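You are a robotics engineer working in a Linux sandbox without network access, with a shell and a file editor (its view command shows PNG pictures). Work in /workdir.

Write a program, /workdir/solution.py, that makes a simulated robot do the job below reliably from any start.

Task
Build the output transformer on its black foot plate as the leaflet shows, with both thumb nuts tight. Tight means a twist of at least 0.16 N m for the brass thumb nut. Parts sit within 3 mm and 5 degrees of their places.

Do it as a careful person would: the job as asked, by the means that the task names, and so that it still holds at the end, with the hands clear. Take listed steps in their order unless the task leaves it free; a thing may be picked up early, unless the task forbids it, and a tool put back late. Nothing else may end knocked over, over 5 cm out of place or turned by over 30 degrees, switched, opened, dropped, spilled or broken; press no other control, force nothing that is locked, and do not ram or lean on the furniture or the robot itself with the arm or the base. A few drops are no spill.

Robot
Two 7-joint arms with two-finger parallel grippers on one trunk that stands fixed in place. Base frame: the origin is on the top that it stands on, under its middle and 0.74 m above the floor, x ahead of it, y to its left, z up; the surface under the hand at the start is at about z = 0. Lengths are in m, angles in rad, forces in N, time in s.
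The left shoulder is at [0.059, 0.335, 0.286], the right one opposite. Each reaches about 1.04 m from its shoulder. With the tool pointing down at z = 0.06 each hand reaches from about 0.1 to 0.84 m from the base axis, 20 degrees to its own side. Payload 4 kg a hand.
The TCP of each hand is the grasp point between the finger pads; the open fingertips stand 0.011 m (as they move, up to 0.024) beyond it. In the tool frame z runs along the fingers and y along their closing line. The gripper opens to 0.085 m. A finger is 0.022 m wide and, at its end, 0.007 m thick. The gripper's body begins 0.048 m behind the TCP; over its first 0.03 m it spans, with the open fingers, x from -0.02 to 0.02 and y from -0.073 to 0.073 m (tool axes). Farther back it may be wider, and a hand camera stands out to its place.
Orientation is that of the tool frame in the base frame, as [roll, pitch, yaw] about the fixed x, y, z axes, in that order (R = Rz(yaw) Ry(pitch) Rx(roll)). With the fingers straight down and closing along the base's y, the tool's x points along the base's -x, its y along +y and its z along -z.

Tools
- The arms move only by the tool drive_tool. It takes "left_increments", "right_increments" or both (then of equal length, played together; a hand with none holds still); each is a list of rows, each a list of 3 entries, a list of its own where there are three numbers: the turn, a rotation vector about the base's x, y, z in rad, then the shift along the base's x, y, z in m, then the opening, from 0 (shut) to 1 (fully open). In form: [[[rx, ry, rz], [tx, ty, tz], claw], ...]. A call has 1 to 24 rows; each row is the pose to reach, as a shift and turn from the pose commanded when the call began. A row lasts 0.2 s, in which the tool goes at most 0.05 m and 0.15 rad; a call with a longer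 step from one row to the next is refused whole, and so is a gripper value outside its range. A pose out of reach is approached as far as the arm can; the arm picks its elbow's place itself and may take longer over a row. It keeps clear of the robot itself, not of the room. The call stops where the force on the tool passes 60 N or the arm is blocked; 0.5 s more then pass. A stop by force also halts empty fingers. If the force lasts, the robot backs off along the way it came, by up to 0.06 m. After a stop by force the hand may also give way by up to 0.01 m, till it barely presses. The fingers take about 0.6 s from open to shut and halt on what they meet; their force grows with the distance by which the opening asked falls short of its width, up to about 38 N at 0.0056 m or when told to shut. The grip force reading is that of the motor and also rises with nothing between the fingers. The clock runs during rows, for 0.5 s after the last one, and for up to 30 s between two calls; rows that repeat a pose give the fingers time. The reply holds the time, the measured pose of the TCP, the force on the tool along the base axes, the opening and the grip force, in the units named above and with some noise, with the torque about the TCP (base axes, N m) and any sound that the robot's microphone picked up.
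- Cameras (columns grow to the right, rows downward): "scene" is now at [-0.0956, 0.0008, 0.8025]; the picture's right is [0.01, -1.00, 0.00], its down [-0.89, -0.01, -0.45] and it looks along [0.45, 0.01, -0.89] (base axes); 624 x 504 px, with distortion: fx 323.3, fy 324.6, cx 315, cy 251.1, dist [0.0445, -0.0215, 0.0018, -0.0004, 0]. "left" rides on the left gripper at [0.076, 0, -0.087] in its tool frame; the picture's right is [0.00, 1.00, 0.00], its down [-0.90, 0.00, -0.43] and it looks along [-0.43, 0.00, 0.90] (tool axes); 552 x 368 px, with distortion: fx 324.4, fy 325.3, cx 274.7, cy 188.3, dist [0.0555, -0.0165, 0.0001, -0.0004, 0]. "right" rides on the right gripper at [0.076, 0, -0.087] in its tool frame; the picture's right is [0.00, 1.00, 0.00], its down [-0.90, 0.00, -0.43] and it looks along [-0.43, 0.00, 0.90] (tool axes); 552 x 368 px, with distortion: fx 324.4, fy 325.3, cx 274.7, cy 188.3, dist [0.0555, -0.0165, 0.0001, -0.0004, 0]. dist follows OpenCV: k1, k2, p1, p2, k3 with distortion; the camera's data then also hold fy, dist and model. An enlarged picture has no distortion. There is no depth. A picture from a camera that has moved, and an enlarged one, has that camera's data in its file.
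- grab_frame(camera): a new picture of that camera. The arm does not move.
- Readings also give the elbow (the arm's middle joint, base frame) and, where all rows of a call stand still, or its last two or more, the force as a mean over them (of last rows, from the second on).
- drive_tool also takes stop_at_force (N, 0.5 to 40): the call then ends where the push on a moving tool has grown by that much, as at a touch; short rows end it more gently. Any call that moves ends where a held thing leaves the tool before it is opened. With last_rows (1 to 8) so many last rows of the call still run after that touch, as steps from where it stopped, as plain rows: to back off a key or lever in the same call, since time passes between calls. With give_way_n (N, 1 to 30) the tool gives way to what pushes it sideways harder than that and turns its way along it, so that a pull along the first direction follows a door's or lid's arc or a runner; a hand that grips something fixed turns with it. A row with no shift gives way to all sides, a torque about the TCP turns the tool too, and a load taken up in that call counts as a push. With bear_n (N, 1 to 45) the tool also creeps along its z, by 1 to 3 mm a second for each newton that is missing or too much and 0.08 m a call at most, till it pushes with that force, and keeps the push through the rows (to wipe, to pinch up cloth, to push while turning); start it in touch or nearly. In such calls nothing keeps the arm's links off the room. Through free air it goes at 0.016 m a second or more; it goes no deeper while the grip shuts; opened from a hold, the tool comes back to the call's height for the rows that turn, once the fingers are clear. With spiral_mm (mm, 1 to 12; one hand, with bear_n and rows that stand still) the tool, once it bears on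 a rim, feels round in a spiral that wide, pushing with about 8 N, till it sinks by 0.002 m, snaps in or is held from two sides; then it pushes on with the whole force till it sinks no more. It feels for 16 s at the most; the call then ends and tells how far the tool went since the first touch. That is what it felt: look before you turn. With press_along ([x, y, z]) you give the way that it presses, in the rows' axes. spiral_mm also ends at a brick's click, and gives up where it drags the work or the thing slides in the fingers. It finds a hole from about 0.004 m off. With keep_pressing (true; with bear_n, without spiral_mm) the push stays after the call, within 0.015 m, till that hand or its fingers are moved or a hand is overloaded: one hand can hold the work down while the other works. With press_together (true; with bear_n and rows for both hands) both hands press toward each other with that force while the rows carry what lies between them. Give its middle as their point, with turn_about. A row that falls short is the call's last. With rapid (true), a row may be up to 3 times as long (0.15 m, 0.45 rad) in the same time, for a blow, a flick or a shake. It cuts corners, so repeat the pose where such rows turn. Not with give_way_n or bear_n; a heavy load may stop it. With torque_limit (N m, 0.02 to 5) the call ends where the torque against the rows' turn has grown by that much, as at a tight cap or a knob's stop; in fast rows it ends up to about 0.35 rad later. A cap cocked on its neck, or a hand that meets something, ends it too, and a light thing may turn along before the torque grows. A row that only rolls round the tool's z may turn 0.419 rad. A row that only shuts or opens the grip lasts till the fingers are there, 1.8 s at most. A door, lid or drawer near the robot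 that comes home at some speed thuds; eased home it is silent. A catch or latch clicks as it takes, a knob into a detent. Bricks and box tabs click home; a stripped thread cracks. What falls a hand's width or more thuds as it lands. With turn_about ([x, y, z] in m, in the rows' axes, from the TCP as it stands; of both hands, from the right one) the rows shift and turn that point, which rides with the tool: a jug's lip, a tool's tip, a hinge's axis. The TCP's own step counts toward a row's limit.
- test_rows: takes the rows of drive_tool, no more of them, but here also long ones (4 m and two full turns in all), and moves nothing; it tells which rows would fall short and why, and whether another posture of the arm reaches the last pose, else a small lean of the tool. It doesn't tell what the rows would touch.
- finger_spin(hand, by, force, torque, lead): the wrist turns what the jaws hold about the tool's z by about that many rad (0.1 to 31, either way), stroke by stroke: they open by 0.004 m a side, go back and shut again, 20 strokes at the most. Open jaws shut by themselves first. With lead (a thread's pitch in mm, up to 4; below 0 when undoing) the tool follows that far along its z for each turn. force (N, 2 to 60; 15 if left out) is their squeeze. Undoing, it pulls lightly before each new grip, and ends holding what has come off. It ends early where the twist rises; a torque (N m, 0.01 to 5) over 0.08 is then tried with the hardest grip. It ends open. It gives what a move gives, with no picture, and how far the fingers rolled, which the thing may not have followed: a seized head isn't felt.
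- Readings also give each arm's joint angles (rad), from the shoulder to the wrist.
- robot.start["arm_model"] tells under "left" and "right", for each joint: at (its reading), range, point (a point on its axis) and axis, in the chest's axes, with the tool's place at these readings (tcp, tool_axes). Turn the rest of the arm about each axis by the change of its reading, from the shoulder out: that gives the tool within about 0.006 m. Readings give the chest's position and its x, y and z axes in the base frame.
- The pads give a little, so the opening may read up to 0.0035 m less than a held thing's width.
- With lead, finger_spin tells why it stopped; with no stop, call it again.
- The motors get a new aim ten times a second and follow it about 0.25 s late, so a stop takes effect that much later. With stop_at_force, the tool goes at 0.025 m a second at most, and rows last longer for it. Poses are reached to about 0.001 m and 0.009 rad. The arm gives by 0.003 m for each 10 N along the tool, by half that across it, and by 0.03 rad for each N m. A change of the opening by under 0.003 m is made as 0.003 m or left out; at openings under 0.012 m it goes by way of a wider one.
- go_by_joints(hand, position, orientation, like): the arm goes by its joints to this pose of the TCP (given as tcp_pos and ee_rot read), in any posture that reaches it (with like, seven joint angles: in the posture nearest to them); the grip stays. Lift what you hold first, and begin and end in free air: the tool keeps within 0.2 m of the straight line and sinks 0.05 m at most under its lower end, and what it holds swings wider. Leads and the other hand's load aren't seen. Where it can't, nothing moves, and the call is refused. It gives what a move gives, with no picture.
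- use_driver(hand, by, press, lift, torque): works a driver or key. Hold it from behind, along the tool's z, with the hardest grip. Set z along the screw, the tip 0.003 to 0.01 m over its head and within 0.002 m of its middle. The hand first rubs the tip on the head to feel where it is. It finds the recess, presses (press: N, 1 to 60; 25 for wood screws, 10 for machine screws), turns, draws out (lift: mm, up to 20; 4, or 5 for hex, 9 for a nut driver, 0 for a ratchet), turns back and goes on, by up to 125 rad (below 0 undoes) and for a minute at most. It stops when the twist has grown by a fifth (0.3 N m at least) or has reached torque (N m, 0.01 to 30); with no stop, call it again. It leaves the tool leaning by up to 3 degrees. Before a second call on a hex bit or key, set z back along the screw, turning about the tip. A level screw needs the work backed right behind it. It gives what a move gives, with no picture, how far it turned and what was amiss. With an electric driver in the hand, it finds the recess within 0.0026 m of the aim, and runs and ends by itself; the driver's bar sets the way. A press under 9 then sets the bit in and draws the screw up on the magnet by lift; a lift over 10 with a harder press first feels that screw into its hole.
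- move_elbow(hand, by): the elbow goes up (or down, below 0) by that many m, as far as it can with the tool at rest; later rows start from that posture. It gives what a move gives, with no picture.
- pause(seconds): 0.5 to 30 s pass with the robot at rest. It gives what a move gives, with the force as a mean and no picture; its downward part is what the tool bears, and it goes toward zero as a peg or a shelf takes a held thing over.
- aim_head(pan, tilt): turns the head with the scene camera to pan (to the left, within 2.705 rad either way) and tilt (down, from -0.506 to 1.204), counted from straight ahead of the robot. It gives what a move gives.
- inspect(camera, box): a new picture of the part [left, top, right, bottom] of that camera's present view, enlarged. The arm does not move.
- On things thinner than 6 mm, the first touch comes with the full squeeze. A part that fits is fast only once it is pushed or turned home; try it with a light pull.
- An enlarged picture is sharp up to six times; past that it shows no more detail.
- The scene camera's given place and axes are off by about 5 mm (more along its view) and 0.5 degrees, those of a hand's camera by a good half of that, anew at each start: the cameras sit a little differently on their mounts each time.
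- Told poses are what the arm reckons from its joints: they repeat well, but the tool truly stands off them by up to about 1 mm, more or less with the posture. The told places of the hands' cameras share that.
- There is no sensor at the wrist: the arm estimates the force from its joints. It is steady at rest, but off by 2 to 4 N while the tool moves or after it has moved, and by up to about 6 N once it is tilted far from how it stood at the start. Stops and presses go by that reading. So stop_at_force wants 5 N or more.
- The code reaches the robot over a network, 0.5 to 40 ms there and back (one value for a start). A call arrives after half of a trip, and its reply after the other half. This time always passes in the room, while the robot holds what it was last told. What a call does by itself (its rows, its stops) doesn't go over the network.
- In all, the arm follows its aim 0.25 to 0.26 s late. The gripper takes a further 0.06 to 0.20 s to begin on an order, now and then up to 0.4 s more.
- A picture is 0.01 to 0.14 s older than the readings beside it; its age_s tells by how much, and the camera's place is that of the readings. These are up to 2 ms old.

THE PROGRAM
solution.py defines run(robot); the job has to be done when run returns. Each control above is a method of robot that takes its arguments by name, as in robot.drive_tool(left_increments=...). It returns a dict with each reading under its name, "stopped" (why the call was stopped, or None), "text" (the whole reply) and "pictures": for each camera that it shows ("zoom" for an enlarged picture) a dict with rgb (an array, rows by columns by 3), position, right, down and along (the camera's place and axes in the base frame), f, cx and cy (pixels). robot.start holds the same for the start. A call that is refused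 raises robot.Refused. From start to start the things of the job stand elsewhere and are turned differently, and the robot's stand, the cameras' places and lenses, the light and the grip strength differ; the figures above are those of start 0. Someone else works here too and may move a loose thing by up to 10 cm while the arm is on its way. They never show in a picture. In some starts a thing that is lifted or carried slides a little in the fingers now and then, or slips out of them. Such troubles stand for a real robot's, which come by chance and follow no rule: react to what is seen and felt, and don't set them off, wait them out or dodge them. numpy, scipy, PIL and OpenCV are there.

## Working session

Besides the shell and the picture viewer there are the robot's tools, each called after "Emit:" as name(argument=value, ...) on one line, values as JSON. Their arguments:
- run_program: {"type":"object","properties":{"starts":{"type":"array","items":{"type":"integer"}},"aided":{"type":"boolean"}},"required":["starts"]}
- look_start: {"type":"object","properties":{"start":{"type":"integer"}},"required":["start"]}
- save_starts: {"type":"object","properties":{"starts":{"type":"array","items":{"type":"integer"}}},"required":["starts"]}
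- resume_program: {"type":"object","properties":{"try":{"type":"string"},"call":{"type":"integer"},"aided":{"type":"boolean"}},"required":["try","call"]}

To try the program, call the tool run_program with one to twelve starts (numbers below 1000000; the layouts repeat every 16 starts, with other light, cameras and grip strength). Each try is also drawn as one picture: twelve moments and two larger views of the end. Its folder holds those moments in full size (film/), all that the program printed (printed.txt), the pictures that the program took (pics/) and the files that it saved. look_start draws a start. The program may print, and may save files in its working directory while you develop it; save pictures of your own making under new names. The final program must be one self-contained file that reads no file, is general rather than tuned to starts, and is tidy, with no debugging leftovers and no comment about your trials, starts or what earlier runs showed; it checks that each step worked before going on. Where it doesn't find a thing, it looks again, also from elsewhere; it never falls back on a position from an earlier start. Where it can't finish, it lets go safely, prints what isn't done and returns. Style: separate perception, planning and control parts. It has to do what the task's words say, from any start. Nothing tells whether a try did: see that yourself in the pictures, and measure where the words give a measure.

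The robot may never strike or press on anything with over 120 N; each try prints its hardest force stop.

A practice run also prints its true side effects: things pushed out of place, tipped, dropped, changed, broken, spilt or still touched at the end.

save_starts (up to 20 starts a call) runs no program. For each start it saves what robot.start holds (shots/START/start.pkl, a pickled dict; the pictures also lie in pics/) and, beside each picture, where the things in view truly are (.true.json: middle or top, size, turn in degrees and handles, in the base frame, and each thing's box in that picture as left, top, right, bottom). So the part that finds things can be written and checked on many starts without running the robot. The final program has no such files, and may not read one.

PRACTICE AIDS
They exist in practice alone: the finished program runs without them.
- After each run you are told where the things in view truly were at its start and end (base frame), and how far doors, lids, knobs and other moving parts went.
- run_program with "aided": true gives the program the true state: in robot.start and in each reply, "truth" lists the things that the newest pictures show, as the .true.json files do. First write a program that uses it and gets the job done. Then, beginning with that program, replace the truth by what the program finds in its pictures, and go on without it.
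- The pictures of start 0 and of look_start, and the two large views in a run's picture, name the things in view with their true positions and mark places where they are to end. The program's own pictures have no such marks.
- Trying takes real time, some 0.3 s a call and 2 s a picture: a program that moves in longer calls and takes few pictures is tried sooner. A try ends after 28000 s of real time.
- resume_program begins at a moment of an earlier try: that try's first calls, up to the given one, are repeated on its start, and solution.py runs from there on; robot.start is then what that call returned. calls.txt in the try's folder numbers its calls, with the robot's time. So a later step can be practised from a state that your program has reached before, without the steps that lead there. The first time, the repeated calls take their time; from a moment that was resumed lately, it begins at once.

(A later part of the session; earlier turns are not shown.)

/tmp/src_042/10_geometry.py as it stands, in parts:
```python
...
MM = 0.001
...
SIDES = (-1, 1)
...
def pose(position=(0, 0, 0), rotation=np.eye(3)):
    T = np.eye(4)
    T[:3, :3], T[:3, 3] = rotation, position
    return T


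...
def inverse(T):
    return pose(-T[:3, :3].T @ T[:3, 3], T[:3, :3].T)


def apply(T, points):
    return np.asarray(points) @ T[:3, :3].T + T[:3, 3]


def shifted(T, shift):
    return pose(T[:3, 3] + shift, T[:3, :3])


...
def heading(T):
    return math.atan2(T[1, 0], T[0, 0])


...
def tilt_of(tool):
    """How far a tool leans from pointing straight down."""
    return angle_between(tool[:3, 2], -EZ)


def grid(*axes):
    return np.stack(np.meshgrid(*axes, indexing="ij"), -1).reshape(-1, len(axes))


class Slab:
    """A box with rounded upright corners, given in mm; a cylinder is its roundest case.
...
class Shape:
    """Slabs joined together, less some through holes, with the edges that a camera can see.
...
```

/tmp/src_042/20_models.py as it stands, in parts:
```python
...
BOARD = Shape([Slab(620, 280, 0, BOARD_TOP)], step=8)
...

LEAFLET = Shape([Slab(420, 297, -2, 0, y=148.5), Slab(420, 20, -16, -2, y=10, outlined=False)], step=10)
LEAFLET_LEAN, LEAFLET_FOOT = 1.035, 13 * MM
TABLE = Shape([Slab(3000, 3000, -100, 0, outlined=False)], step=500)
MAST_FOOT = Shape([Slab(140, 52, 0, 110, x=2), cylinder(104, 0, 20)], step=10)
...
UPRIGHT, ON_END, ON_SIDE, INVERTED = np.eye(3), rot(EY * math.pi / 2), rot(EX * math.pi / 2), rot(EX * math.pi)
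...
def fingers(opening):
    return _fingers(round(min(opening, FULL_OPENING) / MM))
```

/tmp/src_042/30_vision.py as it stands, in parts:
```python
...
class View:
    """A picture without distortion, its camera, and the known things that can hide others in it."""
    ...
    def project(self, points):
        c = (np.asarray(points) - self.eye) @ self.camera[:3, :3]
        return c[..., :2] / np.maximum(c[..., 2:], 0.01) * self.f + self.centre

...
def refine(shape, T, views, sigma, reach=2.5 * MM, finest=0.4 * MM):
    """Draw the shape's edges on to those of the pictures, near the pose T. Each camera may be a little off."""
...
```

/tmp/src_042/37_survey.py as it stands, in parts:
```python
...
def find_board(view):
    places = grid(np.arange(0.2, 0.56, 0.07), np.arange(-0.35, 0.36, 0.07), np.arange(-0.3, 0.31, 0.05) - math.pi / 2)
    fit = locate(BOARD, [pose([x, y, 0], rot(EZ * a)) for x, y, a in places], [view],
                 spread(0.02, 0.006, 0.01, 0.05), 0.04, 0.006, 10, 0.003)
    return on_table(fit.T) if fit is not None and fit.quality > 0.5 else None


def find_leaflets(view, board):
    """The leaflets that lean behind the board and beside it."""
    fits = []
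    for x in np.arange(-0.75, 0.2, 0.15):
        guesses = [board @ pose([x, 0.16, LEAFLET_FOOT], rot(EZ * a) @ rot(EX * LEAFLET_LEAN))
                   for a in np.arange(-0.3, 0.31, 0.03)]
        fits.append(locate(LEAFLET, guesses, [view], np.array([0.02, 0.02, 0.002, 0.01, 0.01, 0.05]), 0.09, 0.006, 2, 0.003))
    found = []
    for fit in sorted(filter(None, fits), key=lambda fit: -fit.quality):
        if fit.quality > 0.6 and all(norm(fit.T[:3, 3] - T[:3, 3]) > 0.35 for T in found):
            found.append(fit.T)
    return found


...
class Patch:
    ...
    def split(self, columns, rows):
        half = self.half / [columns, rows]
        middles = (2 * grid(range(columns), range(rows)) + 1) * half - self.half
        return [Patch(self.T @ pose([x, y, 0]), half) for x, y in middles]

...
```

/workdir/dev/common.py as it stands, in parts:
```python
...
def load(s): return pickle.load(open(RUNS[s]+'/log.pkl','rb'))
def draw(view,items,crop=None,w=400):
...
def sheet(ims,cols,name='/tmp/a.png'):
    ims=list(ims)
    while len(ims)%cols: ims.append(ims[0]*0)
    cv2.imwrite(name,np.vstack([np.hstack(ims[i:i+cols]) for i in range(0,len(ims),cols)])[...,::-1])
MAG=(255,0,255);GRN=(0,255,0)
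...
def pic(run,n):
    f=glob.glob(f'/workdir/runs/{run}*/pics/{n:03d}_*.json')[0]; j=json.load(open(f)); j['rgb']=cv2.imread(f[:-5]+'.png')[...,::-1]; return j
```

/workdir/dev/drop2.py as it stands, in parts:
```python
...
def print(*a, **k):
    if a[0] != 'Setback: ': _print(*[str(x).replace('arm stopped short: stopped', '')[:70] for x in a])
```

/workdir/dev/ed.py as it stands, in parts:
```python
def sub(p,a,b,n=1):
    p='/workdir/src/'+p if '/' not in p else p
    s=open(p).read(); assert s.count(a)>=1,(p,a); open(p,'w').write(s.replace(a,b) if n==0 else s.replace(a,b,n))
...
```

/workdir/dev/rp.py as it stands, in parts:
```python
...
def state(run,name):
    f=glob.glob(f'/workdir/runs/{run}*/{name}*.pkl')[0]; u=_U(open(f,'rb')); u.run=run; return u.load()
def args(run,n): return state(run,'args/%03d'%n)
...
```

```bash
cd /workdir && ls shots; cat > /tmp/t7.py <<'E'
exec(open('/workdir/dev/rp.py').read())
ims=[]
for s in (6,12):
    st=pickle.load(open(f'/workdir/shots/{s}/start.pkl','rb'))
    V={c:View(st['pictures'][c]) for c in ('scene','left','right')}
    board=find_board(V['scene']); Ls=find_leaflets(V['scene'],board)
    for c,v in V.items():
        ims.append(draw(v,[(LEAFLET,T,MAG) for T in Ls]+[(BOARD,board,GRN)],w=620))
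sheet(ims,3)
E
python /tmp/t7.py
```

```text
0
1
10
11
12
13
14
15
2
3
4
5
6
7
8
9
```

View /tmp/a.png

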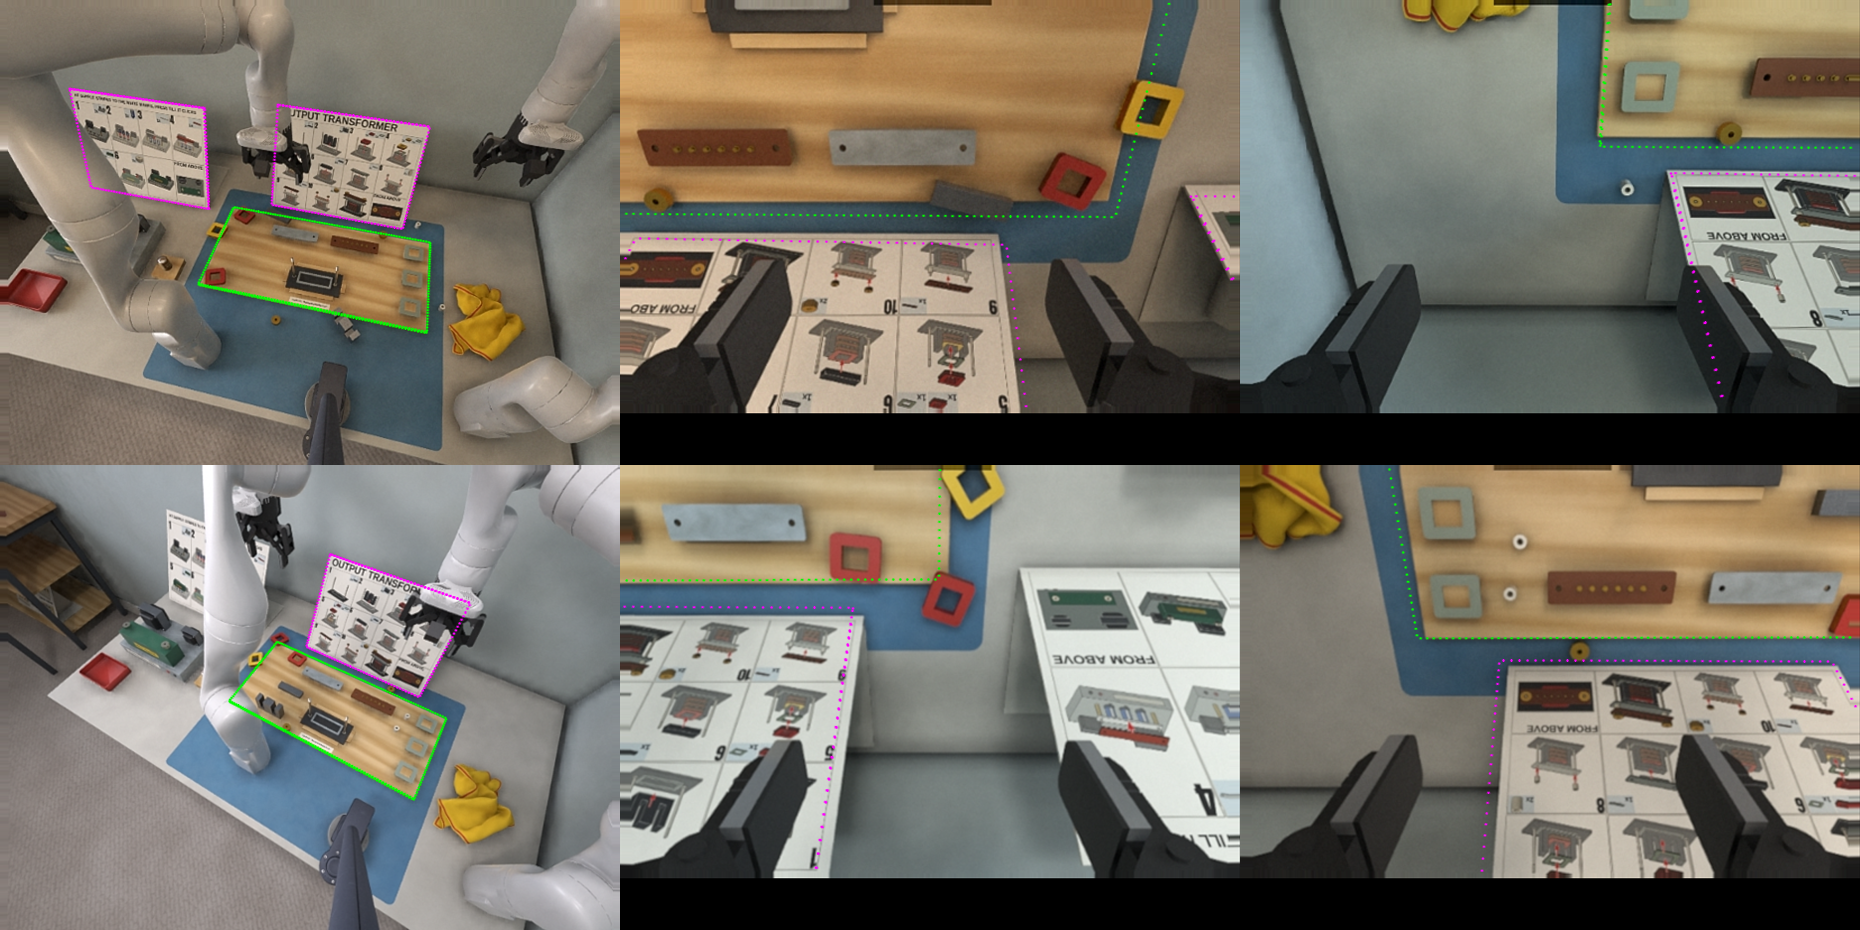

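```bash
cd /workdir && cat > /tmp/t8.py <<'E'
exec(open('/workdir/dev/rp.py').read())
from scipy.optimize import least_squares
for run,st in (('042_start44','state_10_865'),('042_start54','state_7_581')):
    b=state(run,st); w=b.world; B=inverse(w.board.T)
    fs=sorted(glob.glob(f'/workdir/runs/{run}/args/*.pkl'))
    for f in fs[::-1]:
        n=int(os.path.basename(f)[:-4]); name,a,k,r=args(run,n)
        if name=='follow' and len(a[2])==2: got=a[2]; break
    L=w.leaflets[0].T
    print('lean',math.degrees(tilt_of(L@pose(rotation=INVERTED))),(B@L)[:3,3])
    heads=sorted(glob.glob(f'/workdir/runs/{run}/pics/*_scene.json'))
    hv=View(pic(run,int(os.path.basename(heads[-1]).split('_')[0])),b.scout.correction)
    eye=hv.eye; ims=[]
    for s in (1.0,1.01,1.02,1.025):
        T=pose(eye+(L[:3,3]-eye)*s,L[:3,:3]); print(s,apply(B,T[:3,3])*1e3)
        for v in got[:1]:
            im=v.rgb.copy()
            for u in v.project(apply(T,grid(np.arange(-0.21,0.21,0.002),[0],[0])*s)): cv2.circle(im,tuple(np.round(u).astype(int).tolist()),1,(255,0,255),-1)
            for sd in SIDES:
                for u in v.project(apply(T,grid([0.21*sd],np.arange(0,0.2,0.002),[0])*s)): cv2.circle(im,tuple(np.round(u).astype(int).tolist()),1,(255,0,255),-1)
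            ims.append(cv2.resize(im,None,fx=.8,fy=.8,interpolation=cv2.INTER_AREA))
    globals().setdefault('rows',[]).append(np.hstack(ims))
cv2.imwrite('/tmp/a.png',np.vstack(rows)[...,::-1])
E
python /tmp/t8.py
```

```text
lean 58.799747734450136 [0.   0.17 0.02]
1.0 [  1.19 170.59  15.56]
1.01 [ -0.65 176.53   7.84]
1.02 [ -2.48 182.48   0.12]
1.025 [ -3.39 185.45  -3.74]
lean 58.90610227588529 [0.02 0.17 0.02]
1.0 [ 15.84 172.82  16.02]
1.01 [ 15.14 179.21   8.3 ]
1.02 [ 14.44 185.6    0.57]
1.025 [ 14.09 188.8   -3.29]
```

View /tmp/a.png

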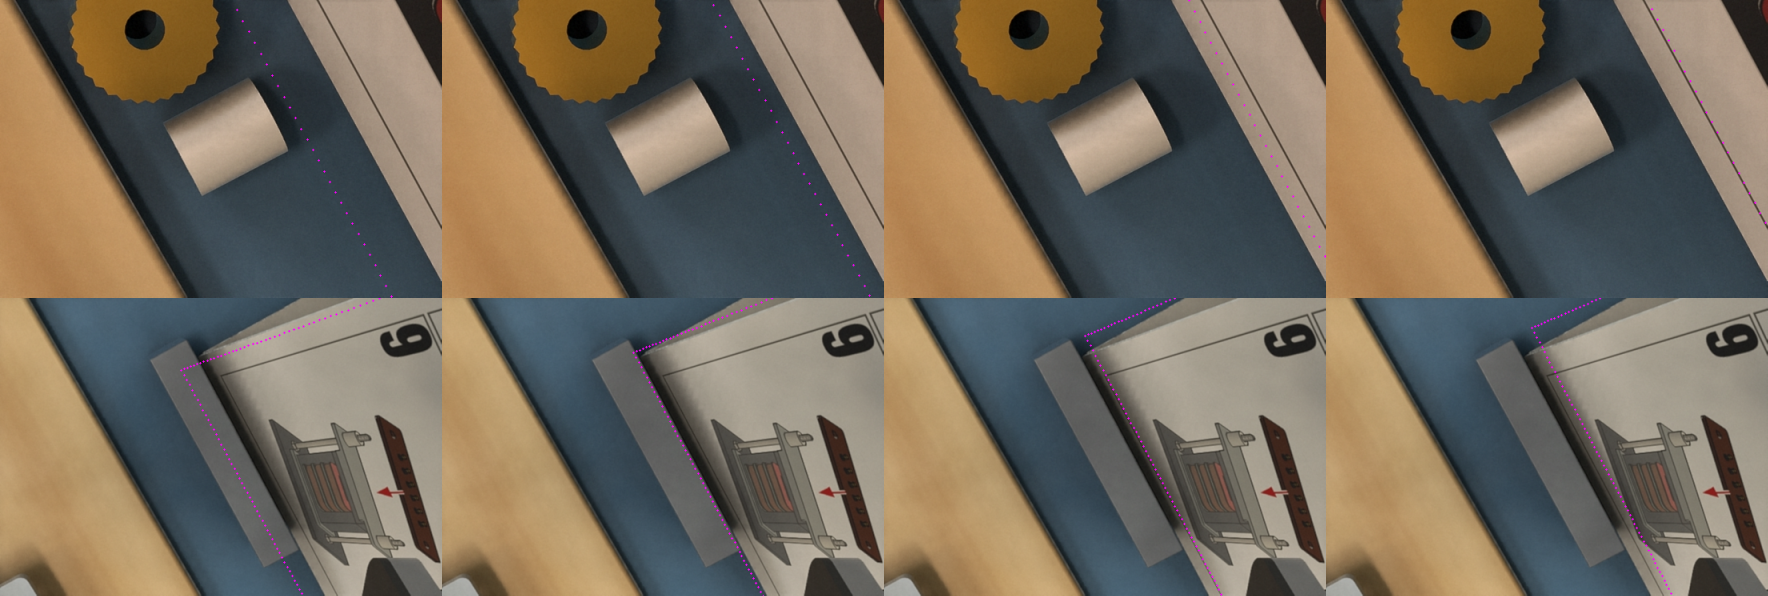

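```bash
cd /workdir && sed -n 175,322p src/30_vision.py; ls runs | tail -40; ls runs/042_start44/pics | head -12; df -h /workdir | tail -1
```

```text
    across = np.linalg.norm(lines[2] - lines[0], axis=2)[:, 2:-2] * spacing / max(1.5, 2 * spacing)
    before, here, after = slope[:, :-2], slope[:, 1:-1], slope[:, 2:]
    floor = 3.0 * max(1.0, math.sqrt(spacing / 0.5))
    peaks = (here >= before) & (here > after) & (here > floor) & (here > 2 * across)
    merit = peaks * here / (here + 4 * floor) * np.exp(-(steps[2:-2] / reach) ** 2)
    rows, best = np.arange(len(pixels)), merit.argmax(axis=1)
    a, b, c = before[rows, best], here[rows, best], after[rows, best]
    offsets = steps[2:-2][best] + 0.5 * spacing * (a - c) / np.minimum(a - 2 * b + c, -1e-6)
    return np.where(merit[rows, best] > 0, offsets, np.nan)


def claimed_by_another(pixels, normals, offsets, gap):
    """Which of the edges found lie nearer to another edge of the model than to their own."""
    found = pixels + np.nan_to_num(offsets)[:, None] * normals
    along = np.column_stack([normals[:, 1], -normals[:, 0]])
    off = np.abs(found @ normals.T - (pixels * normals).sum(axis=1))
    beside = np.abs(found @ along.T - (pixels * along).sum(axis=1)) < gap
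    rival = beside & (np.abs(normals @ normals.T) > 0.95) & (off < 0.7 * np.abs(offsets)[:, None] - 0.3)
    return rival.any(axis=1)


class Fit:
    """A pose that was found, the share of the model's edges (its ends above all) that bear it out, and how sure it is."""

    def __init__(self, T, quality, information):
        self.T, self.quality, self.information, self.merit = T, quality, information, None


def spread(shift, lift, tip, spin):
    """Standard deviations of a pose: level shift, height, tilt and heading."""
    return np.array([shift, shift, lift, tip, tip, spin])


def refine(shape, T, views, sigma, reach=2.5 * MM, finest=0.4 * MM):
    """Draw the shape's edges on to those of the pictures, near the pose T. Each camera may be a little off."""
    expected, slips = T, np.zeros((len(views), 3))
    rounds = max(2, math.ceil(math.log(reach / finest) / math.log(1.45)))
    weights = np.diag(np.r_[sigma, np.repeat([view.slop for view in views], 3)] ** -2.0)
    step = np.zeros(len(weights))
    for now in [*np.geomspace(reach, finest, rounds), finest, finest]:
        step *= 0.15 / max(0.15, norm(step[3:6]))
        T, slips = nudged(T, step[:6]), slips + step[6:].reshape(-1, 3)
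        terms = [edge_terms(view, shape, shifted(T, slip), now) for view, slip in zip(views, slips)]
        J, errors, limits, noise = [np.concatenate(column) for column in zip(*terms)]
        owners = np.repeat(np.eye(len(views)), [len(term[0]) for term in terms], axis=0)
        J = np.hstack([J, (owners[:, :, None] * J[:, None, :3]).reshape(len(J), slips.size)])
        errors = np.nan_to_num(errors, nan=1.0)
        pull, step = weights @ np.r_[difference(expected, T), -slips.ravel()], np.zeros(len(weights))
        for _ in range(4):
            trust = np.maximum(1 - ((errors - J @ step) / limits) ** 2, 0) ** 2
            weighted = J.T * trust / noise ** 2
            information = weighted @ J
            step = np.linalg.solve(information + weights, weighted @ errors + pull)
    borne_out = np.abs(errors) < 0.6 * limits
    quality, ends = borne_out.sum() / max(len(J), 1), np.abs(J[:, :3] @ T[:3, 0]) > 0.6
    if ends.sum() > 15:
        quality = min(quality, borne_out[ends].mean() + 0.35)
    return Fit(T, float(quality), information[:6, :6])


def edge_terms(view, shape, T, reach):
    """For each edge point in view: its motion with the pose, its error, the error's limit and its noise (m)."""
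    points, pixels, normals = outline(view, shape, T)
    if not len(points):
        return np.zeros((0, 6)), np.zeros(0), np.zeros(0), np.zeros(0)
    scale = view.f / view.depth(points)
    typical = float(np.median(scale))
    limit = max(reach * typical, 1.5 * shape.grain * typical, 1.3)
    offsets = nearest_edges(view, pixels, normals, limit, shape.grain * typical)
    offsets[claimed_by_another(pixels, normals, offsets, 0.55 * shape.step * typical)] = np.nan
    slant = (normals * (pixels - view.centre)).sum(axis=1) / view.f
    motion = np.column_stack([normals, -slant]) @ view.camera[:3, :3].T
    J = np.hstack([motion, np.cross(points - T[:3, 3], motion)])
    noise = math.hypot(0.2 / typical, 0.04 * MM) * math.sqrt(max(len(points), 20) / 10)
    return J, offsets / scale, limit / scale, np.full(len(points), noise)


def search(view, shape, guesses, reach, cell, keep=4, colour=None, apart=0.0):
    """Slide each guessed pose over the picture, level and up to `reach` far; the best few that lie apart, with scores.

    Given a colour, the shape must be filled with it, and its edges must be borne out both along and across.
    """
    scale = view.scale(guesses[0][:3, 3])
    size = view.size_in(cell * scale)
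    maps = view.edge_maps(size, min(150.0, 20 * (cell / MM) ** 2))
    if colour:
        maps = np.concatenate([maps, view.colour_map(size, colour)[None]])
    shrink = size / view.size
    radius = math.ceil(reach * scale * shrink[0])
    maps = np.pad(maps, ((0, 0), (2 * radius, 2 * radius), (2 * radius, 2 * radius)))
    windows = np.lib.stride_tricks.sliding_window_view(maps, (2 * radius + 1,) * 2, axis=(1, 2))

    def mean_under(pixels, layers, most):
        thin = slice(None, None, 1 + len(pixels) // most)
        cells = np.round((pixels[thin] + 0.5) * shrink - 0.5).astype(int) + radius
        near = ((cells >= 0) & (cells < windows.shape[2:0:-1])).all(axis=1)
        return windows[layers[thin][near], cells[near, 1], cells[near, 0]].sum(axis=0) / math.sqrt(max(1, near.sum() * len(near)))

    found = []
    for T in guesses:
        _, pixels, normals = outline(view, shape, T, use_blockers=False)
        angles = np.arctan2(normals[:, 1], normals[:, 0])
        layers = np.round(angles / math.pi * BINS).astype(int) % BINS
        if colour:
            lengthwise = np.cos(2 * angles - np.angle(np.exp(2j * angles).sum())) > 0
            along, across = (np.maximum(mean_under(pixels[which], layers[which], 70), 0) for which in (lengthwise, ~lengthwise))
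            filled = mean_under(view.project(apply(T, shape.inside)), np.full(len(shape.inside), BINS), 23)
            scores = np.sqrt(along * across) * np.minimum(filled / 0.65, 1)
        else:
            scores = mean_under(pixels, layers, 150)
        row, column = np.unravel_index(scores.argmax(), scores.shape)
        pixel = view.project(T[:3, 3]) + (np.array([column, row]) - radius) / shrink
        if scores[row, column] > 0:
            found.append((float(scores[row, column]), pose(view.on_plane(pixel, T[2, 3]), T[:3, :3])))
    best = []
    for score, T in sorted(found, key=lambda item: -item[0]):
        if len(best) < keep and all(norm(difference(T, other) * np.repeat([1, shape.reach], 3)) > apart for _, other in best):
            best.append((score, T))
    return best


def candidates(shape, guesses, views, sigma, reach, cell=1.0 * MM, keep=4, finest=0.4 * MM, colour=None):
    """The fits that a search from these guesses in the first view leads to."""
    leads = search(views[0], shape, guesses, reach, cell, keep, colour, 2.5 * cell) if guesses else []
    return [refine(shape, T, views, sigma, 2.5 * cell, finest) for _, T in leads]


def locate(*arguments, **options):
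    """The best of the candidates, or None."""
    return max(candidates(*arguments, **options), key=lambda fit: fit.quality, default=None)


def calibrate(sightings):
    """A hand camera's true place on its mount, from fits of the foot plate seen from several sides."""
    slop = np.diag(spread(0.25 * MM, 0.25 * MM, 0.001, 0.001) ** 2)
    whiten = [np.linalg.cholesky(np.linalg.inv(np.linalg.inv(fit.information + np.eye(6)) + slop)).T
              for _, fit in sightings]
    level = on_table(sightings[0][1].T)

    def misfit(x):
        correction, foot = pose(x[:3], rot(x[3:6])), nudged(level, x[6:])
        errors = [w @ difference(view.told @ correction @ inverse(view.camera) @ fit.T, foot)
                  for w, (view, fit) in zip(whiten, sightings)]
        return np.concatenate(errors + [x[:6] / spread(4 * MM, 7 * MM, 0.008, 0.008),
                                        x[6:] / spread(1, 0.7 * MM, 0.001, 1)])

    x = least_squares(misfit, np.zeros(12), x_scale=MM, loss="soft_l1", f_scale=2).x
    return pose(x[:3], rot(x[3:6])), nudged(level, x[6:])
034_start11
034_start12
034_start13
034_start2
034_start3
034_start5
034_start9
035_start3
036_start3
037_start12
038_start12
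039_start5
040_start32
040_start33
040_start34
040_start35
040_start36
040_start37
040_start38
040_start39
041_start40
041_start41
041_start42
041_start43
041_start44
041_start45
041_start46
041_start47
041_start48
041_start49
041_start52
041_start55
042_start44
042_start45
042_start50
042_start51
042_start53
042_start54
042_start56
042_start57
000_left.json
000_left.png
000_right.json
000_right.png
000_scene.json
000_scene.png
007_scene.json
007_scene.png
009_scene.json
009_scene.png
010_zoom.json
010_zoom.png
/dev/vda        252G   15G   67G  19% /
```

```bash
cd /workdir && cat > /tmp/t9.py <<'E'
exec(open('/workdir/dev/rp.py').read())
def lp(d,name):
    j=json.load(open(f'{d}/pics/{name}.json')); j['rgb']=cv2.imread(f'{d}/pics/{name}.png')[...,::-1]; return j
FACE=lambda W,H: Shape([Slab(W,H,-0.3,0,y=H/2,rims=(1,))],step=6)
ims=[];DATA=[]
for d in sorted(glob.glob('/workdir/runs/04[012]_*')):
    run=os.path.basename(d)
    try: b=state(run,'state_0_')
    except Exception as e: continue
    w=b.world; B=inverse(w.board.T)
    heads=sorted(os.path.basename(f)[:-5] for f in glob.glob(d+'/pics/*_scene.json'))
    hv=View(lp(d,heads[3]),b.scout.correction); hv.slop=0.5*MM
    V=[hv]
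    for arm in b.pilot.arms:
        p=lp(d,'000_'+arm.side); v=View(p,arm.correction); v.camera=shifted(v.camera,arm.offset); v.slop=0.5*MM
        tool=v.told@inverse(arm.mount); v.blockers=[(fingers(0.085),tool)]; V.append(v)
    DATA.append((run,V,w.board.T,[l.T for l in w.leaflets]))
    for L in w.leaflets:
        T0=pose(hv.eye+(L.T[:3,3]-hv.eye)*1.015,L.T[:3,:3]); out=[]
        for W,H in ((420,297),(424,300),(428,303)):
            f=refine(FACE(W,H),T0,V,np.array([.01,.01,.01,.02,.02,.02]),3*MM,1*MM)
            out.append('%s lean %.1f hd %.1f q%.2f'%(((B@f.T)[:3,3]*1e3).round(1),math.degrees(tilt_of(f.T@pose(rotation=INVERTED))),math.degrees(heading(B@f.T)),f.quality))
        print(run[-7:],((B@L.T)[:3,3]*1e3).round(),' | '.join(out))
pickle.dump([(r,[(v.rgb,v.camera,v.f,v.centre) for v in V],B,L) for r,V,B,L in DATA],open('/tmp/leaf.pkl','wb'))
E
python /tmp/t9.py
```

```text
start32 [ 16. 168.  14.] [ 17.7 176.6   0.6] lean 59.2 hd -2.4 q0.84 | [ 16.2 174.6   5.7] lean 58.5 hd -2.3 q0.97 | [ 16.5 175.6   3.2] lean 58.8 hd -2.4 q0.88
start32 [-596.  117.   15.] [-602.5  121.7    8.1] lean 60.4 hd 0.2 q0.66 | [-600.8  121.6    8.8] lean 59.8 hd 0.0 q0.97 | [-604.6  123.8    3.2] lean 59.7 hd -0.2 q0.98
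start33 [-35. 163.  13.] [-36.1 171.6   0.5] lean 60.2 hd -0.2 q0.92 | [-35.4 170.1   4.4] lean 58.6 hd -0.6 q0.96 | [-34.3 172.2  -0.5] lean 58.5 hd -0.6 q0.86
start33 [-595.  117.   15.] [-599.7  124.8    1.7] lean 59.9 hd -0.4 q0.63 | [-599.   122.     7.5] lean 59.9 hd -0.2 q0.97 | [-603.6  124.9    1.9] lean 59.9 hd -0.5 q0.98
start34 [-16. 182.  14.] [-16.4 187.9   5.4] lean 60.4 hd -0.5 q0.95 | [-14.9 186.7   7.6] lean 58.0 hd -0.7 q0.97 | [-17.3 191.5   0.3] lean 57.6 hd -0.6 q0.93
start34 [-596.  116.   15.] [-597.4  118.6   14.5] lean 59.4 hd -0.1 q0.92 | [-599.9  121.7    8.2] lean 59.6 hd -0.2 q0.98 | [-604.2  125.     1.8] lean 59.6 hd -0.4 q0.98
start35 [-13. 166.  14.] [-12.6 177.7  -0.6] lean 59.3 hd -0.9 q0.84 | [-15.  179.3  -3.1] lean 61.6 hd -0.7 q0.89 | [-16.3 177.1   0.4] lean 58.8 hd -0.8 q0.95
start35 [-593.  116.   15.] [-602.6  122.5    5.2] lean 60.2 hd 0.1 q0.69 | [-601.8  121.6    7.2] lean 59.7 hd -0.2 q0.98 | [-603.8  123.8    2.6] lean 60.1 hd -0.3 q0.98
start36 [-28. 157.  17.] [-28.9 164.5   5.7] lean 60.5 hd -0.6 q0.95 | [-30.  166.7   1.6] lean 60.3 hd -0.9 q0.93 | [-31.8 165.9   3.7] lean 58.8 hd -1.0 q0.95
start36 [-593.  117.   14.] [-593.3  119.3   15.3] lean 59.5 hd -1.3 q0.85 | [-597.2  120.5   10.6] lean 60.6 hd -0.4 q0.97 | [-602.9  123.8    4.9] lean 60.7 hd -0.7 q0.96
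start37 [ 46. 174.  18.] [ 45.6 182.7   7.3] lean 60.9 hd 1.3 q0.91 | [ 46.3 184.8   3.3] lean 60.1 hd 1.5 q0.86 | [ 48.1 184.7   4.3] lean 58.8 hd 1.7 q0.90
start37 [-596.  114.   17.] [-605.1  122.8    6.2] lean 59.9 hd -0.2 q0.64 | [-603.1  120.7   10.7] lean 60.4 hd 0.0 q0.88 | [-604.9  122.7    5.1] lean 60.2 hd -0.1 q0.98
start38 [ 16. 172.  16.] [ 16.5 180.2   5.6] lean 59.9 hd -0.4 q0.82 | [ 15.5 182.3   1.6] lean 60.2 hd -0.5 q0.92 | [ 13.  180.3   5.7] lean 59.0 hd -0.4 q0.90
start38 [-595.  116.   14.] [-602.6  123.3    6.5] lean 59.7 hd -0.7 q0.59 | [-606.2  127.6   -1.8] lean 60.3 hd -0.8 q0.56 | [-601.4  124.3    4.6] lean 60.0 hd -0.7 q0.61
start39 [-10. 182.  15.] [ -9.8 191.3   2.8] lean 59.6 hd 1.0 q0.78 | [-12.3 191.4   1.9] lean 60.5 hd 1.0 q0.86 | [-13.  192.    1.5] lean 59.2 hd 0.8 q0.91
start39 [-593.  117.   13.] [-605.7  126.    -3.9] lean 60.7 hd -0.1 q0.87 | [-603.   121.2    8.7] lean 60.5 hd 0.0 q0.97 | [-604.5  122.7    4.5] lean 60.9 hd -0.1 q0.97
start40 [  7. 173.  15.] [  6.5 182.5  -0.5] lean 59.8 hd -1.1 q0.87 | [  4.5 179.1   6.6] lean 58.6 hd -1.3 q0.92 | [  3.1 181.6   1.3] lean 58.7 hd -1.2 q0.90
start40 [-593.  119.   13.] [-599.8  127.2    1.5] lean 60.8 hd -1.3 q0.61 | [-601.7  126.7    4.2] lean 60.0 hd -1.4 q0.75 | [-603.5  124.3    2.6] lean 60.6 hd -0.1 q0.94
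start41 [  4. 159.  15.] [  4.4 169.8  -0. ] lean 59.6 hd 0.2 q0.80 | [  1.  166.3   5.7] lean 58.8 hd -0.3 q0.86 | [  1.3 169.4   1. ] lean 58.6 hd 0.3 q0.92
start41 [-593.  117.   14.] [-600.5  125.1    3.4] lean 59.8 hd -0.9 q0.60 | [-603.   123.2    7.9] lean 59.8 hd -0.6 q0.90 | [-604.7  124.9    3.6] lean 60.2 hd -0.8 q0.90
start42 [ 18. 171.  14.] [ 17.  179.2   1.3] lean 58.3 hd -4.2 q0.86 | [ 14.7 176.9   6.9] lean 58.5 hd -4.3 q0.91 | [ 14.4 180.1   0.2] lean 58.4 hd -4.4 q0.91
start42 [-593.  117.   15.] [-596.9  119.8   13.1] lean 59.6 hd -0.0 q0.98 | [-600.8  121.7    7.9] lean 59.6 hd -0.2 q0.98 | [-607.4  126.5    0.6] lean 59.7 hd -0.2 q0.95
start43 [ -0. 171.  15.] [ -0.8 178.1   5.2] lean 61.1 hd 0.0 q0.94 | [  0.4 176.8   8.3] lean 57.8 hd 0.2 q0.92 | [ -0.2 179.5   2.5] lean 57.1 hd 0.2 q0.89
start43 [-595.  116.   13.] [-597.3  122.     9.6] lean 58.0 hd -1.1 q0.71 | [-600.4  122.1    8.1] lean 59.7 hd -0.3 q0.97 | [-604.9  125.3    2. ] lean 59.7 hd -0.5 q0.97
start46 [  0. 172.  14.] [  0.3 179.2   4.9] lean 60.8 hd -0.2 q0.93 | [ -1.1 178.3   7.1] lean 58.1 hd 0.0 q0.92 | [  0.6 181.4   0.9] lean 57.5 hd -0.1 q0.87
start46 [-595.  116.   14.] [-603.6  120.7   12.1] lean 58.3 hd 0.0 q0.88 | [-600.6  122.4    7.7] lean 59.6 hd -0.1 q0.98 | [-604.3  124.8    1.9] lean 59.6 hd -0.3 q0.99
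start47 [-18. 162.  15.] [-18.5 170.5   5.2] lean 60.9 hd -1.0 q0.94 | [-19.9 169.1   8.3] lean 58.3 hd -1.1 q0.91 | [-21.5 172.1   2.5] lean 57.8 hd -1.2 q0.91
start47 [-594.  116.   14.] [-596.9  120.1   13.2] lean 59.7 hd 0.0 q0.97 | [-600.6  122.     8.1] lean 59.7 hd -0.1 q0.97 | [-604.1  123.9    3. ] lean 59.6 hd -0.3 q0.97
start48 [ 16. 167.  16.] [ 15.8 173.4   8.1] lean 60.7 hd -2.4 q0.92 | [ 15.7 173.1   9.5] lean 58.6 hd -2.3 q0.98 | [ 14.4 175.1   4.2] lean 58.3 hd -2.3 q0.91
start48 [-597.  115.   17.] [-604.6  122.3    9.1] lean 60.6 hd 0.0 q0.74 | [-602.7  122.4    8.7] lean 60.1 hd -0.2 q0.88 | [-605.2  124.8    2.6] lean 60.0 hd -0.3 q0.98
start49 [-35. 161.  15.] [-35.3 167.3   5.6] lean 60.0 hd -0.3 q0.95 | [-35.9 167.8   5.5] lean 58.0 hd -0.6 q0.96 | [-35.5 169.9   0.9] lean 58.1 hd -0.7 q0.91
start49 [-594.  115.   15.] [-601.3  122.5    5.3] lean 60.7 hd -0.0 q0.71 | [-600.1  122.     7.5] lean 60.0 hd -0.4 q0.97 | [-604.5  124.8    2.4] lean 60.1 hd -0.8 q0.97
start52 [-28. 159.  14.] [-29.  167.7   0.5] lean 57.9 hd -1.0 q0.90 | [-30.7 164.6   6.8] lean 58.4 hd -1.0 q0.92 | [-32.4 167.7   0.7] lean 58.1 hd -1.1 q0.90
start52 [-593.  116.   14.] [-605.1  123.4    5.5] lean 60.2 hd 0.0 q0.74 | [-599.7  122.6    7.4] lean 59.9 hd -0.2 q0.97 | [-604.   124.8    2. ] lean 59.9 hd -0.4 q0.97
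start44 [  1. 171.  16.] [ -1.5 180.6   2. ] lean 58.2 hd 0.0 q0.73 | [ -1.3 180.3   2.1] lean 61.7 hd -0.0 q0.90 | [ -2.4 179.1   5.3] lean 59.1 hd -0.1 q0.93
start44 [-593.  117.   12.] [-599.9  121.    12.5] lean 60.3 hd 0.2 q0.90 | [-600.9  121.8    8.7] lean 60.3 hd 0.1 q0.94 | [-603.4  123.1    4. ] lean 60.6 hd 0.1 q0.81
start45 [-44. 158.  14.] [-45.2 167.7   0.4] lean 60.2 hd 1.6 q0.82 | [-43.9 167.2   1.8] lean 60.0 hd 1.1 q0.78 | [-44.6 168.    0.9] lean 58.4 hd 0.9 q0.90
start45 [-595.  116.   14.] [-594.9  115.4   17.1] lean 59.5 hd -0.5 q0.98 | [-600.4  120.8    9.6] lean 59.6 hd -0.5 q0.97 | [-606.   126.2    2. ] lean 59.6 hd -0.5 q0.97
start50 [-16. 179.  16.] [-16.4 187.2   6.2] lean 60.8 hd -0.7 q0.93 | [-16.  190.5   1.1] lean 60.5 hd -0.4 q0.92 | [-17.9 190.8   1.5] lean 58.6 hd -0.8 q0.93
start50 [-595.  115.   16.] [-605.7  122.9    5.1] lean 60.6 hd 0.2 q0.75 | [-599.8  120.4    9.5] lean 60.0 hd -0.2 q0.97 | [-603.7  123.8    3.2] lean 60.1 hd -0.3 q0.97
start51 [-13. 165.  15.] [-13.6 175.4   2.1] lean 59.1 hd -1.3 q0.75 | [-16.9 172.8   7.6] lean 59.3 hd -1.5 q0.80 | [-17.6 175.7   1.7] lean 59.2 hd -1.5 q0.80
start51 [-593.  116.   15.] [-597.5  119.1   13.1] lean 59.5 hd -0.1 q0.97 | [-601.1  121.2    7.9] lean 59.5 hd -0.2 q0.97 | [-604.6  123.3    2.8] lean 59.5 hd -0.3 q0.97
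start53 [ 46. 177.  14.] [ 46.2 183.6   5. ] lean 60.2 hd 1.5 q0.94 | [ 45.5 182.2   8.8] lean 58.3 hd 1.8 q0.98 | [ 46.5 184.9   2.6] lean 57.0 hd 1.6 q0.81
start53 [-595.  116.   16.] [-599.   120.3   12.8] lean 59.4 hd -0.0 q0.87 | [-600.4  122.1    7.7] lean 59.6 hd -0.2 q0.97 | [-603.9  124.1    2.4] lean 59.5 hd -0.3 q0.98
start54 [ 16. 173.  16.] [ 15.7 180.8   5.9] lean 60.3 hd -0.4 q0.85 | [ 14.9 182.7   1.9] lean 60.1 hd -0.6 q0.91 | [ 14.5 182.4   3.4] lean 59.0 hd -0.5 q0.86
start54 [-595.  115.   15.] [-599.2  118.9   14.2] lean 60.0 hd 0.0 q0.97 | [-604.3  121.9    8.7] lean 60.1 hd -0.3 q0.97 | [-606.6  125.3    1.5] lean 60.2 hd -0.3 q0.97
start56 [  6. 172.  16.] [  6.2 182.    2.2] lean 58.5 hd -1.0 q0.87 | [  3.5 182.2   1.5] lean 62.1 hd -1.0 q0.89 | [  2.2 180.8   4.5] lean 59.1 hd -1.1 q0.92
start56 [-594.  118.   14.] [-607.3  124.1    4.4] lean 59.2 hd 0.0 q0.68 | [-601.6  122.     9.3] lean 60.6 hd -0.0 q0.98 | [-604.1  124.2    3.8] lean 60.9 hd 0.1 q0.83
start57 [  3. 157.  17.] [  2.6 167.    6.1] lean 60.2 hd 0.2 q0.83 | [  1.5 169.2   1.9] lean 60.9 hd 0.2 q0.90 | [ -0.3 167.5   5.4] lean 59.5 hd 0.3 q0.90
start57 [-594.  115.   15.] [-608.4  127.    -2.7] lean 61.0 hd -0.1 q0.85 | [-602.9  120.2   11.8] lean 61.0 hd -0.0 q0.91 | [-603.9  122.     7.6] lean 61.4 hd -0.1 q0.98
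```

```bash
cd /workdir && cat dev/ed.py && python - <<'E'
exec(open('dev/ed.py').read())
sub('src/20_models.py','''LEAFLET = Shape([Slab(420, 297, -2, 0, y=148.5), Slab(420, 20, -16, -2, y=10, outlined=False)], step=10)
LEAFLET_LEAN, LEAFLET_FOOT = 1.035, 13 * MM
''','''# A leaflet lies on a wedge; its frame is in the middle of its lower edge, y up along the sheet.
LEAFLET = Shape([Slab(426, 301, -2, 0, y=150.5), Slab(426, 200, -50, -2, y=130, outlined=False),
                 Slab(426, 100, -100, -50, y=100, outlined=False)], step=10)
LEAFLET_LEAN, LEAFLET_FOOT = 1.04, 3 * MM
''')
sub('src/37_survey.py','pose([x, 0.16, LEAFLET_FOOT]','pose([x, 0.17, LEAFLET_FOOT]')
E
cat > /tmp/t10.py <<'E'
exec(open('/workdir/dev/rp.py').read())
FACE=lambda W,H: Shape([Slab(W,H,-0.3,0,y=H/2,rims=(1,))],step=6)
def lp(d,name):
    j=json.load(open(f'{d}/pics/{name}.json')); j['rgb']=cv2.imread(f'{d}/pics/{name}.png')[...,::-1]; return j
for d in sorted(glob.glob('/workdir/runs/04[012]_*')):
    run=os.path.basename(d)
    try: b=state(run,'state_0_')
    except Exception as e: continue
    w=b.world; B=inverse(w.board.T)
    heads=sorted(os.path.basename(f)[:-5] for f in glob.glob(d+'/pics/*_scene.json'))
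    hv=View(lp(d,heads[3]),b.scout.correction); hv.slop=0.5*MM
    V=[hv]
    for arm in b.pilot.arms:
        p=lp(d,'000_'+arm.side); v=View(p,arm.correction); v.camera=shifted(v.camera,arm.offset); v.slop=0.5*MM
        tool=v.told@inverse(arm.mount); v.blockers=[(fingers(0.085),tool)]; V.append(v)
    out=[]
    for T in sorted(find_leaflets(hv,w.board.T),key=lambda T:-(B@T)[0,3]):
        T0=T.copy(); T0[2,3]=0.003
        f=refine(FACE(426,301),T,V,np.array([.01,.01,.002,.01,.02,.02]),3*MM,1*MM)
        c=apply(inverse(f.T)@T,grid([-.213,.213],[0,.301],[0]))[:,2]*1e3
        out.append('%s lean %.1f q%.2f normal err %s'%(((B@T)[:3,3]*1e3).round(),math.degrees(tilt_of(T@pose(rotation=INVERTED))),f.quality,c.round()))
    print(run[-2:],' | '.join(out))
E
python /tmp/t10.py
```

```text
def sub(p,a,b,n=1):
    p='/workdir/src/'+p if '/' not in p else p
    s=open(p).read(); assert s.count(a)>=1,(p,a); open(p,'w').write(s.replace(a,b) if n==0 else s.replace(a,b,n))
def cut(p,a,b,new):
    "replace from the start of a up to (not including) b"
    p='/workdir/src/'+p if '/' not in p else p
    s=open(p).read(); i=s.index(a); j=s.index(b,i) if b else len(s); open(p,'w').write(s[:i]+new+s[j:])
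32 [ 15. 176.   6.] lean 58.9 q0.90 normal err [-0.  3.  1.  4.] | [-605.  123.    6.] lean 59.8 q0.88 normal err [-1.  0. -0.  1.]
33 [-37. 171.   4.] lean 58.5 q0.89 normal err [-1. -1. -2. -2.] | [-604.  124.    5.] lean 59.5 q0.97 normal err [-1. -3. -0. -3.]
34 [-17. 192.   4.] lean 58.4 q0.93 normal err [-2.  2. -4.  0.] | [-604.  125.    5.] lean 59.5 q0.98 normal err [-2. -2. -2. -2.]
35 [-16. 174.   5.] lean 58.9 q0.93 normal err [-1.  1.  2.  4.] | [-604.  124.    5.] lean 59.8 q0.98 normal err [-2. -2. -1. -0.]
36 [-31. 166.   7.] lean 59.3 q0.96 normal err [-4. -1.  2.  6.] | [-605.  125.    6.] lean 60.0 q0.94 normal err [-0. -1.  1. -0.]
37 [ 46. 184.   8.] lean 59.1 q0.96 normal err [-3.  1. -1.  3.] | [-605.  121.    9.] lean 60.3 q0.88 normal err [-0. -0.  1.  1.]
38 [ 13. 181.   8.] lean 59.3 q0.90 normal err [-3. -1. -0.  1.] | [-607.  122.    8.] lean 60.5 q0.96 normal err [-1. -1. -2. -2.]
39 [-13. 190.   8.] lean 59.3 q0.87 normal err [-1. -2.  0. -1.] | [-605.  123.    6.] lean 60.5 q0.97 normal err [-2. -3. -1. -1.]
40 [  2. 181.   5.] lean 59.0 q0.89 normal err [-1.  1.  0.  3.] | [-605.  125.    4.] lean 60.0 q0.97 normal err [-4. -4. -0. -1.]
41 [  0. 168.   6.] lean 58.8 q0.91 normal err [0. 1. 1. 2.] | [-605.  125.    5.] lean 59.7 q0.91 normal err [ 0. -1. -3. -4.]
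42 [ 14. 180.   5.] lean 59.0 q0.79 normal err [ 1. -1. -4. -6.] | [-604.  124.    5.] lean 59.8 q0.98 normal err [-3. -1. -2. -1.]
43 [ -1. 181.   5.] lean 58.6 q0.88 normal err [-3.  2. -0.  4.] | [-604.  124.    5.] lean 59.6 q0.97 normal err [-1. -2. -1. -2.]
46 [ -1. 182.   4.] lean 58.6 q0.92 normal err [-0.  3. -0.  4.] | [-604.  124.    5.] lean 59.7 q0.98 normal err [-2. -1.  0.  1.]
47 [-21. 172.   6.] lean 58.9 q0.91 normal err [-4.  2.  2.  8.] | [-605.  125.    5.] lean 59.7 q0.97 normal err [-3. -2. -2. -2.]
48 [ 16. 176.   6.] lean 59.0 q0.91 normal err [-0.  1.  0.  1.] | [-605.  124.    6.] lean 60.0 q0.98 normal err [-1. -1.  0.  1.]
49 [-37. 170.   5.] lean 58.6 q0.88 normal err [ 4.  3.  0. -1.] | [-603.  123.    6.] lean 59.8 q0.97 normal err [-0. -1.  0. -1.]
52 [-32. 167.   5.] lean 59.0 q0.92 normal err [-3.  1.  1.  6.] | [-604.  124.    5.] lean 59.8 q0.86 normal err [-1. -0. -0.  0.]
44 [ -3. 178.   8.] lean 59.3 q0.96 normal err [-2. -3.  1.  0.] | [-606.  124.    5.] lean 60.3 q0.89 normal err [-2. -2. -0. -0.]
45 [-46. 167.   5.] lean 58.4 q0.91 normal err [1. 1. 1. 1.] | [-604.  124.    6.] lean 59.5 q0.98 normal err [-1. -1. -2. -2.]
50 [-18. 189.   7.] lean 58.9 q0.89 normal err [-5. -0. -1.  3.] | [-605.  124.    6.] lean 60.1 q0.97 normal err [-3. -2. -2. -1.]
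51 [-17. 174.   5.] lean 58.9 q0.79 normal err [ 1.  0. -1. -2.] | [-604.  124.    5.] lean 59.8 q0.97 normal err [-3. -1. -2. -0.]
53 [ 45. 187.   4.] lean 58.6 q0.89 normal err [-1.  4. -1.  3.] | [-604.  124.    5.] lean 59.6 q0.97 normal err [-2. -2. -1. -1.]
54 [ 14. 182.   7.] lean 59.2 q0.90 normal err [-1. -3.  1. -0.] | [-605.  123.    6.] lean 60.2 q0.97 normal err [-0.  0. -1. -0.]
56 [  2. 180.   7.] lean 59.4 q0.94 normal err [-3. -2. -1.  0.] | [-607.  124.    5.] lean 60.4 q0.96 normal err [-3. -4. -2. -3.]
57 [ -0. 166.   8.] lean 59.4 q0.90 normal err [-2. -2. -0. -0.] | [-607.  122.    8.] lean 60.6 q0.90 normal err [-1. -3. -1. -3.]
```

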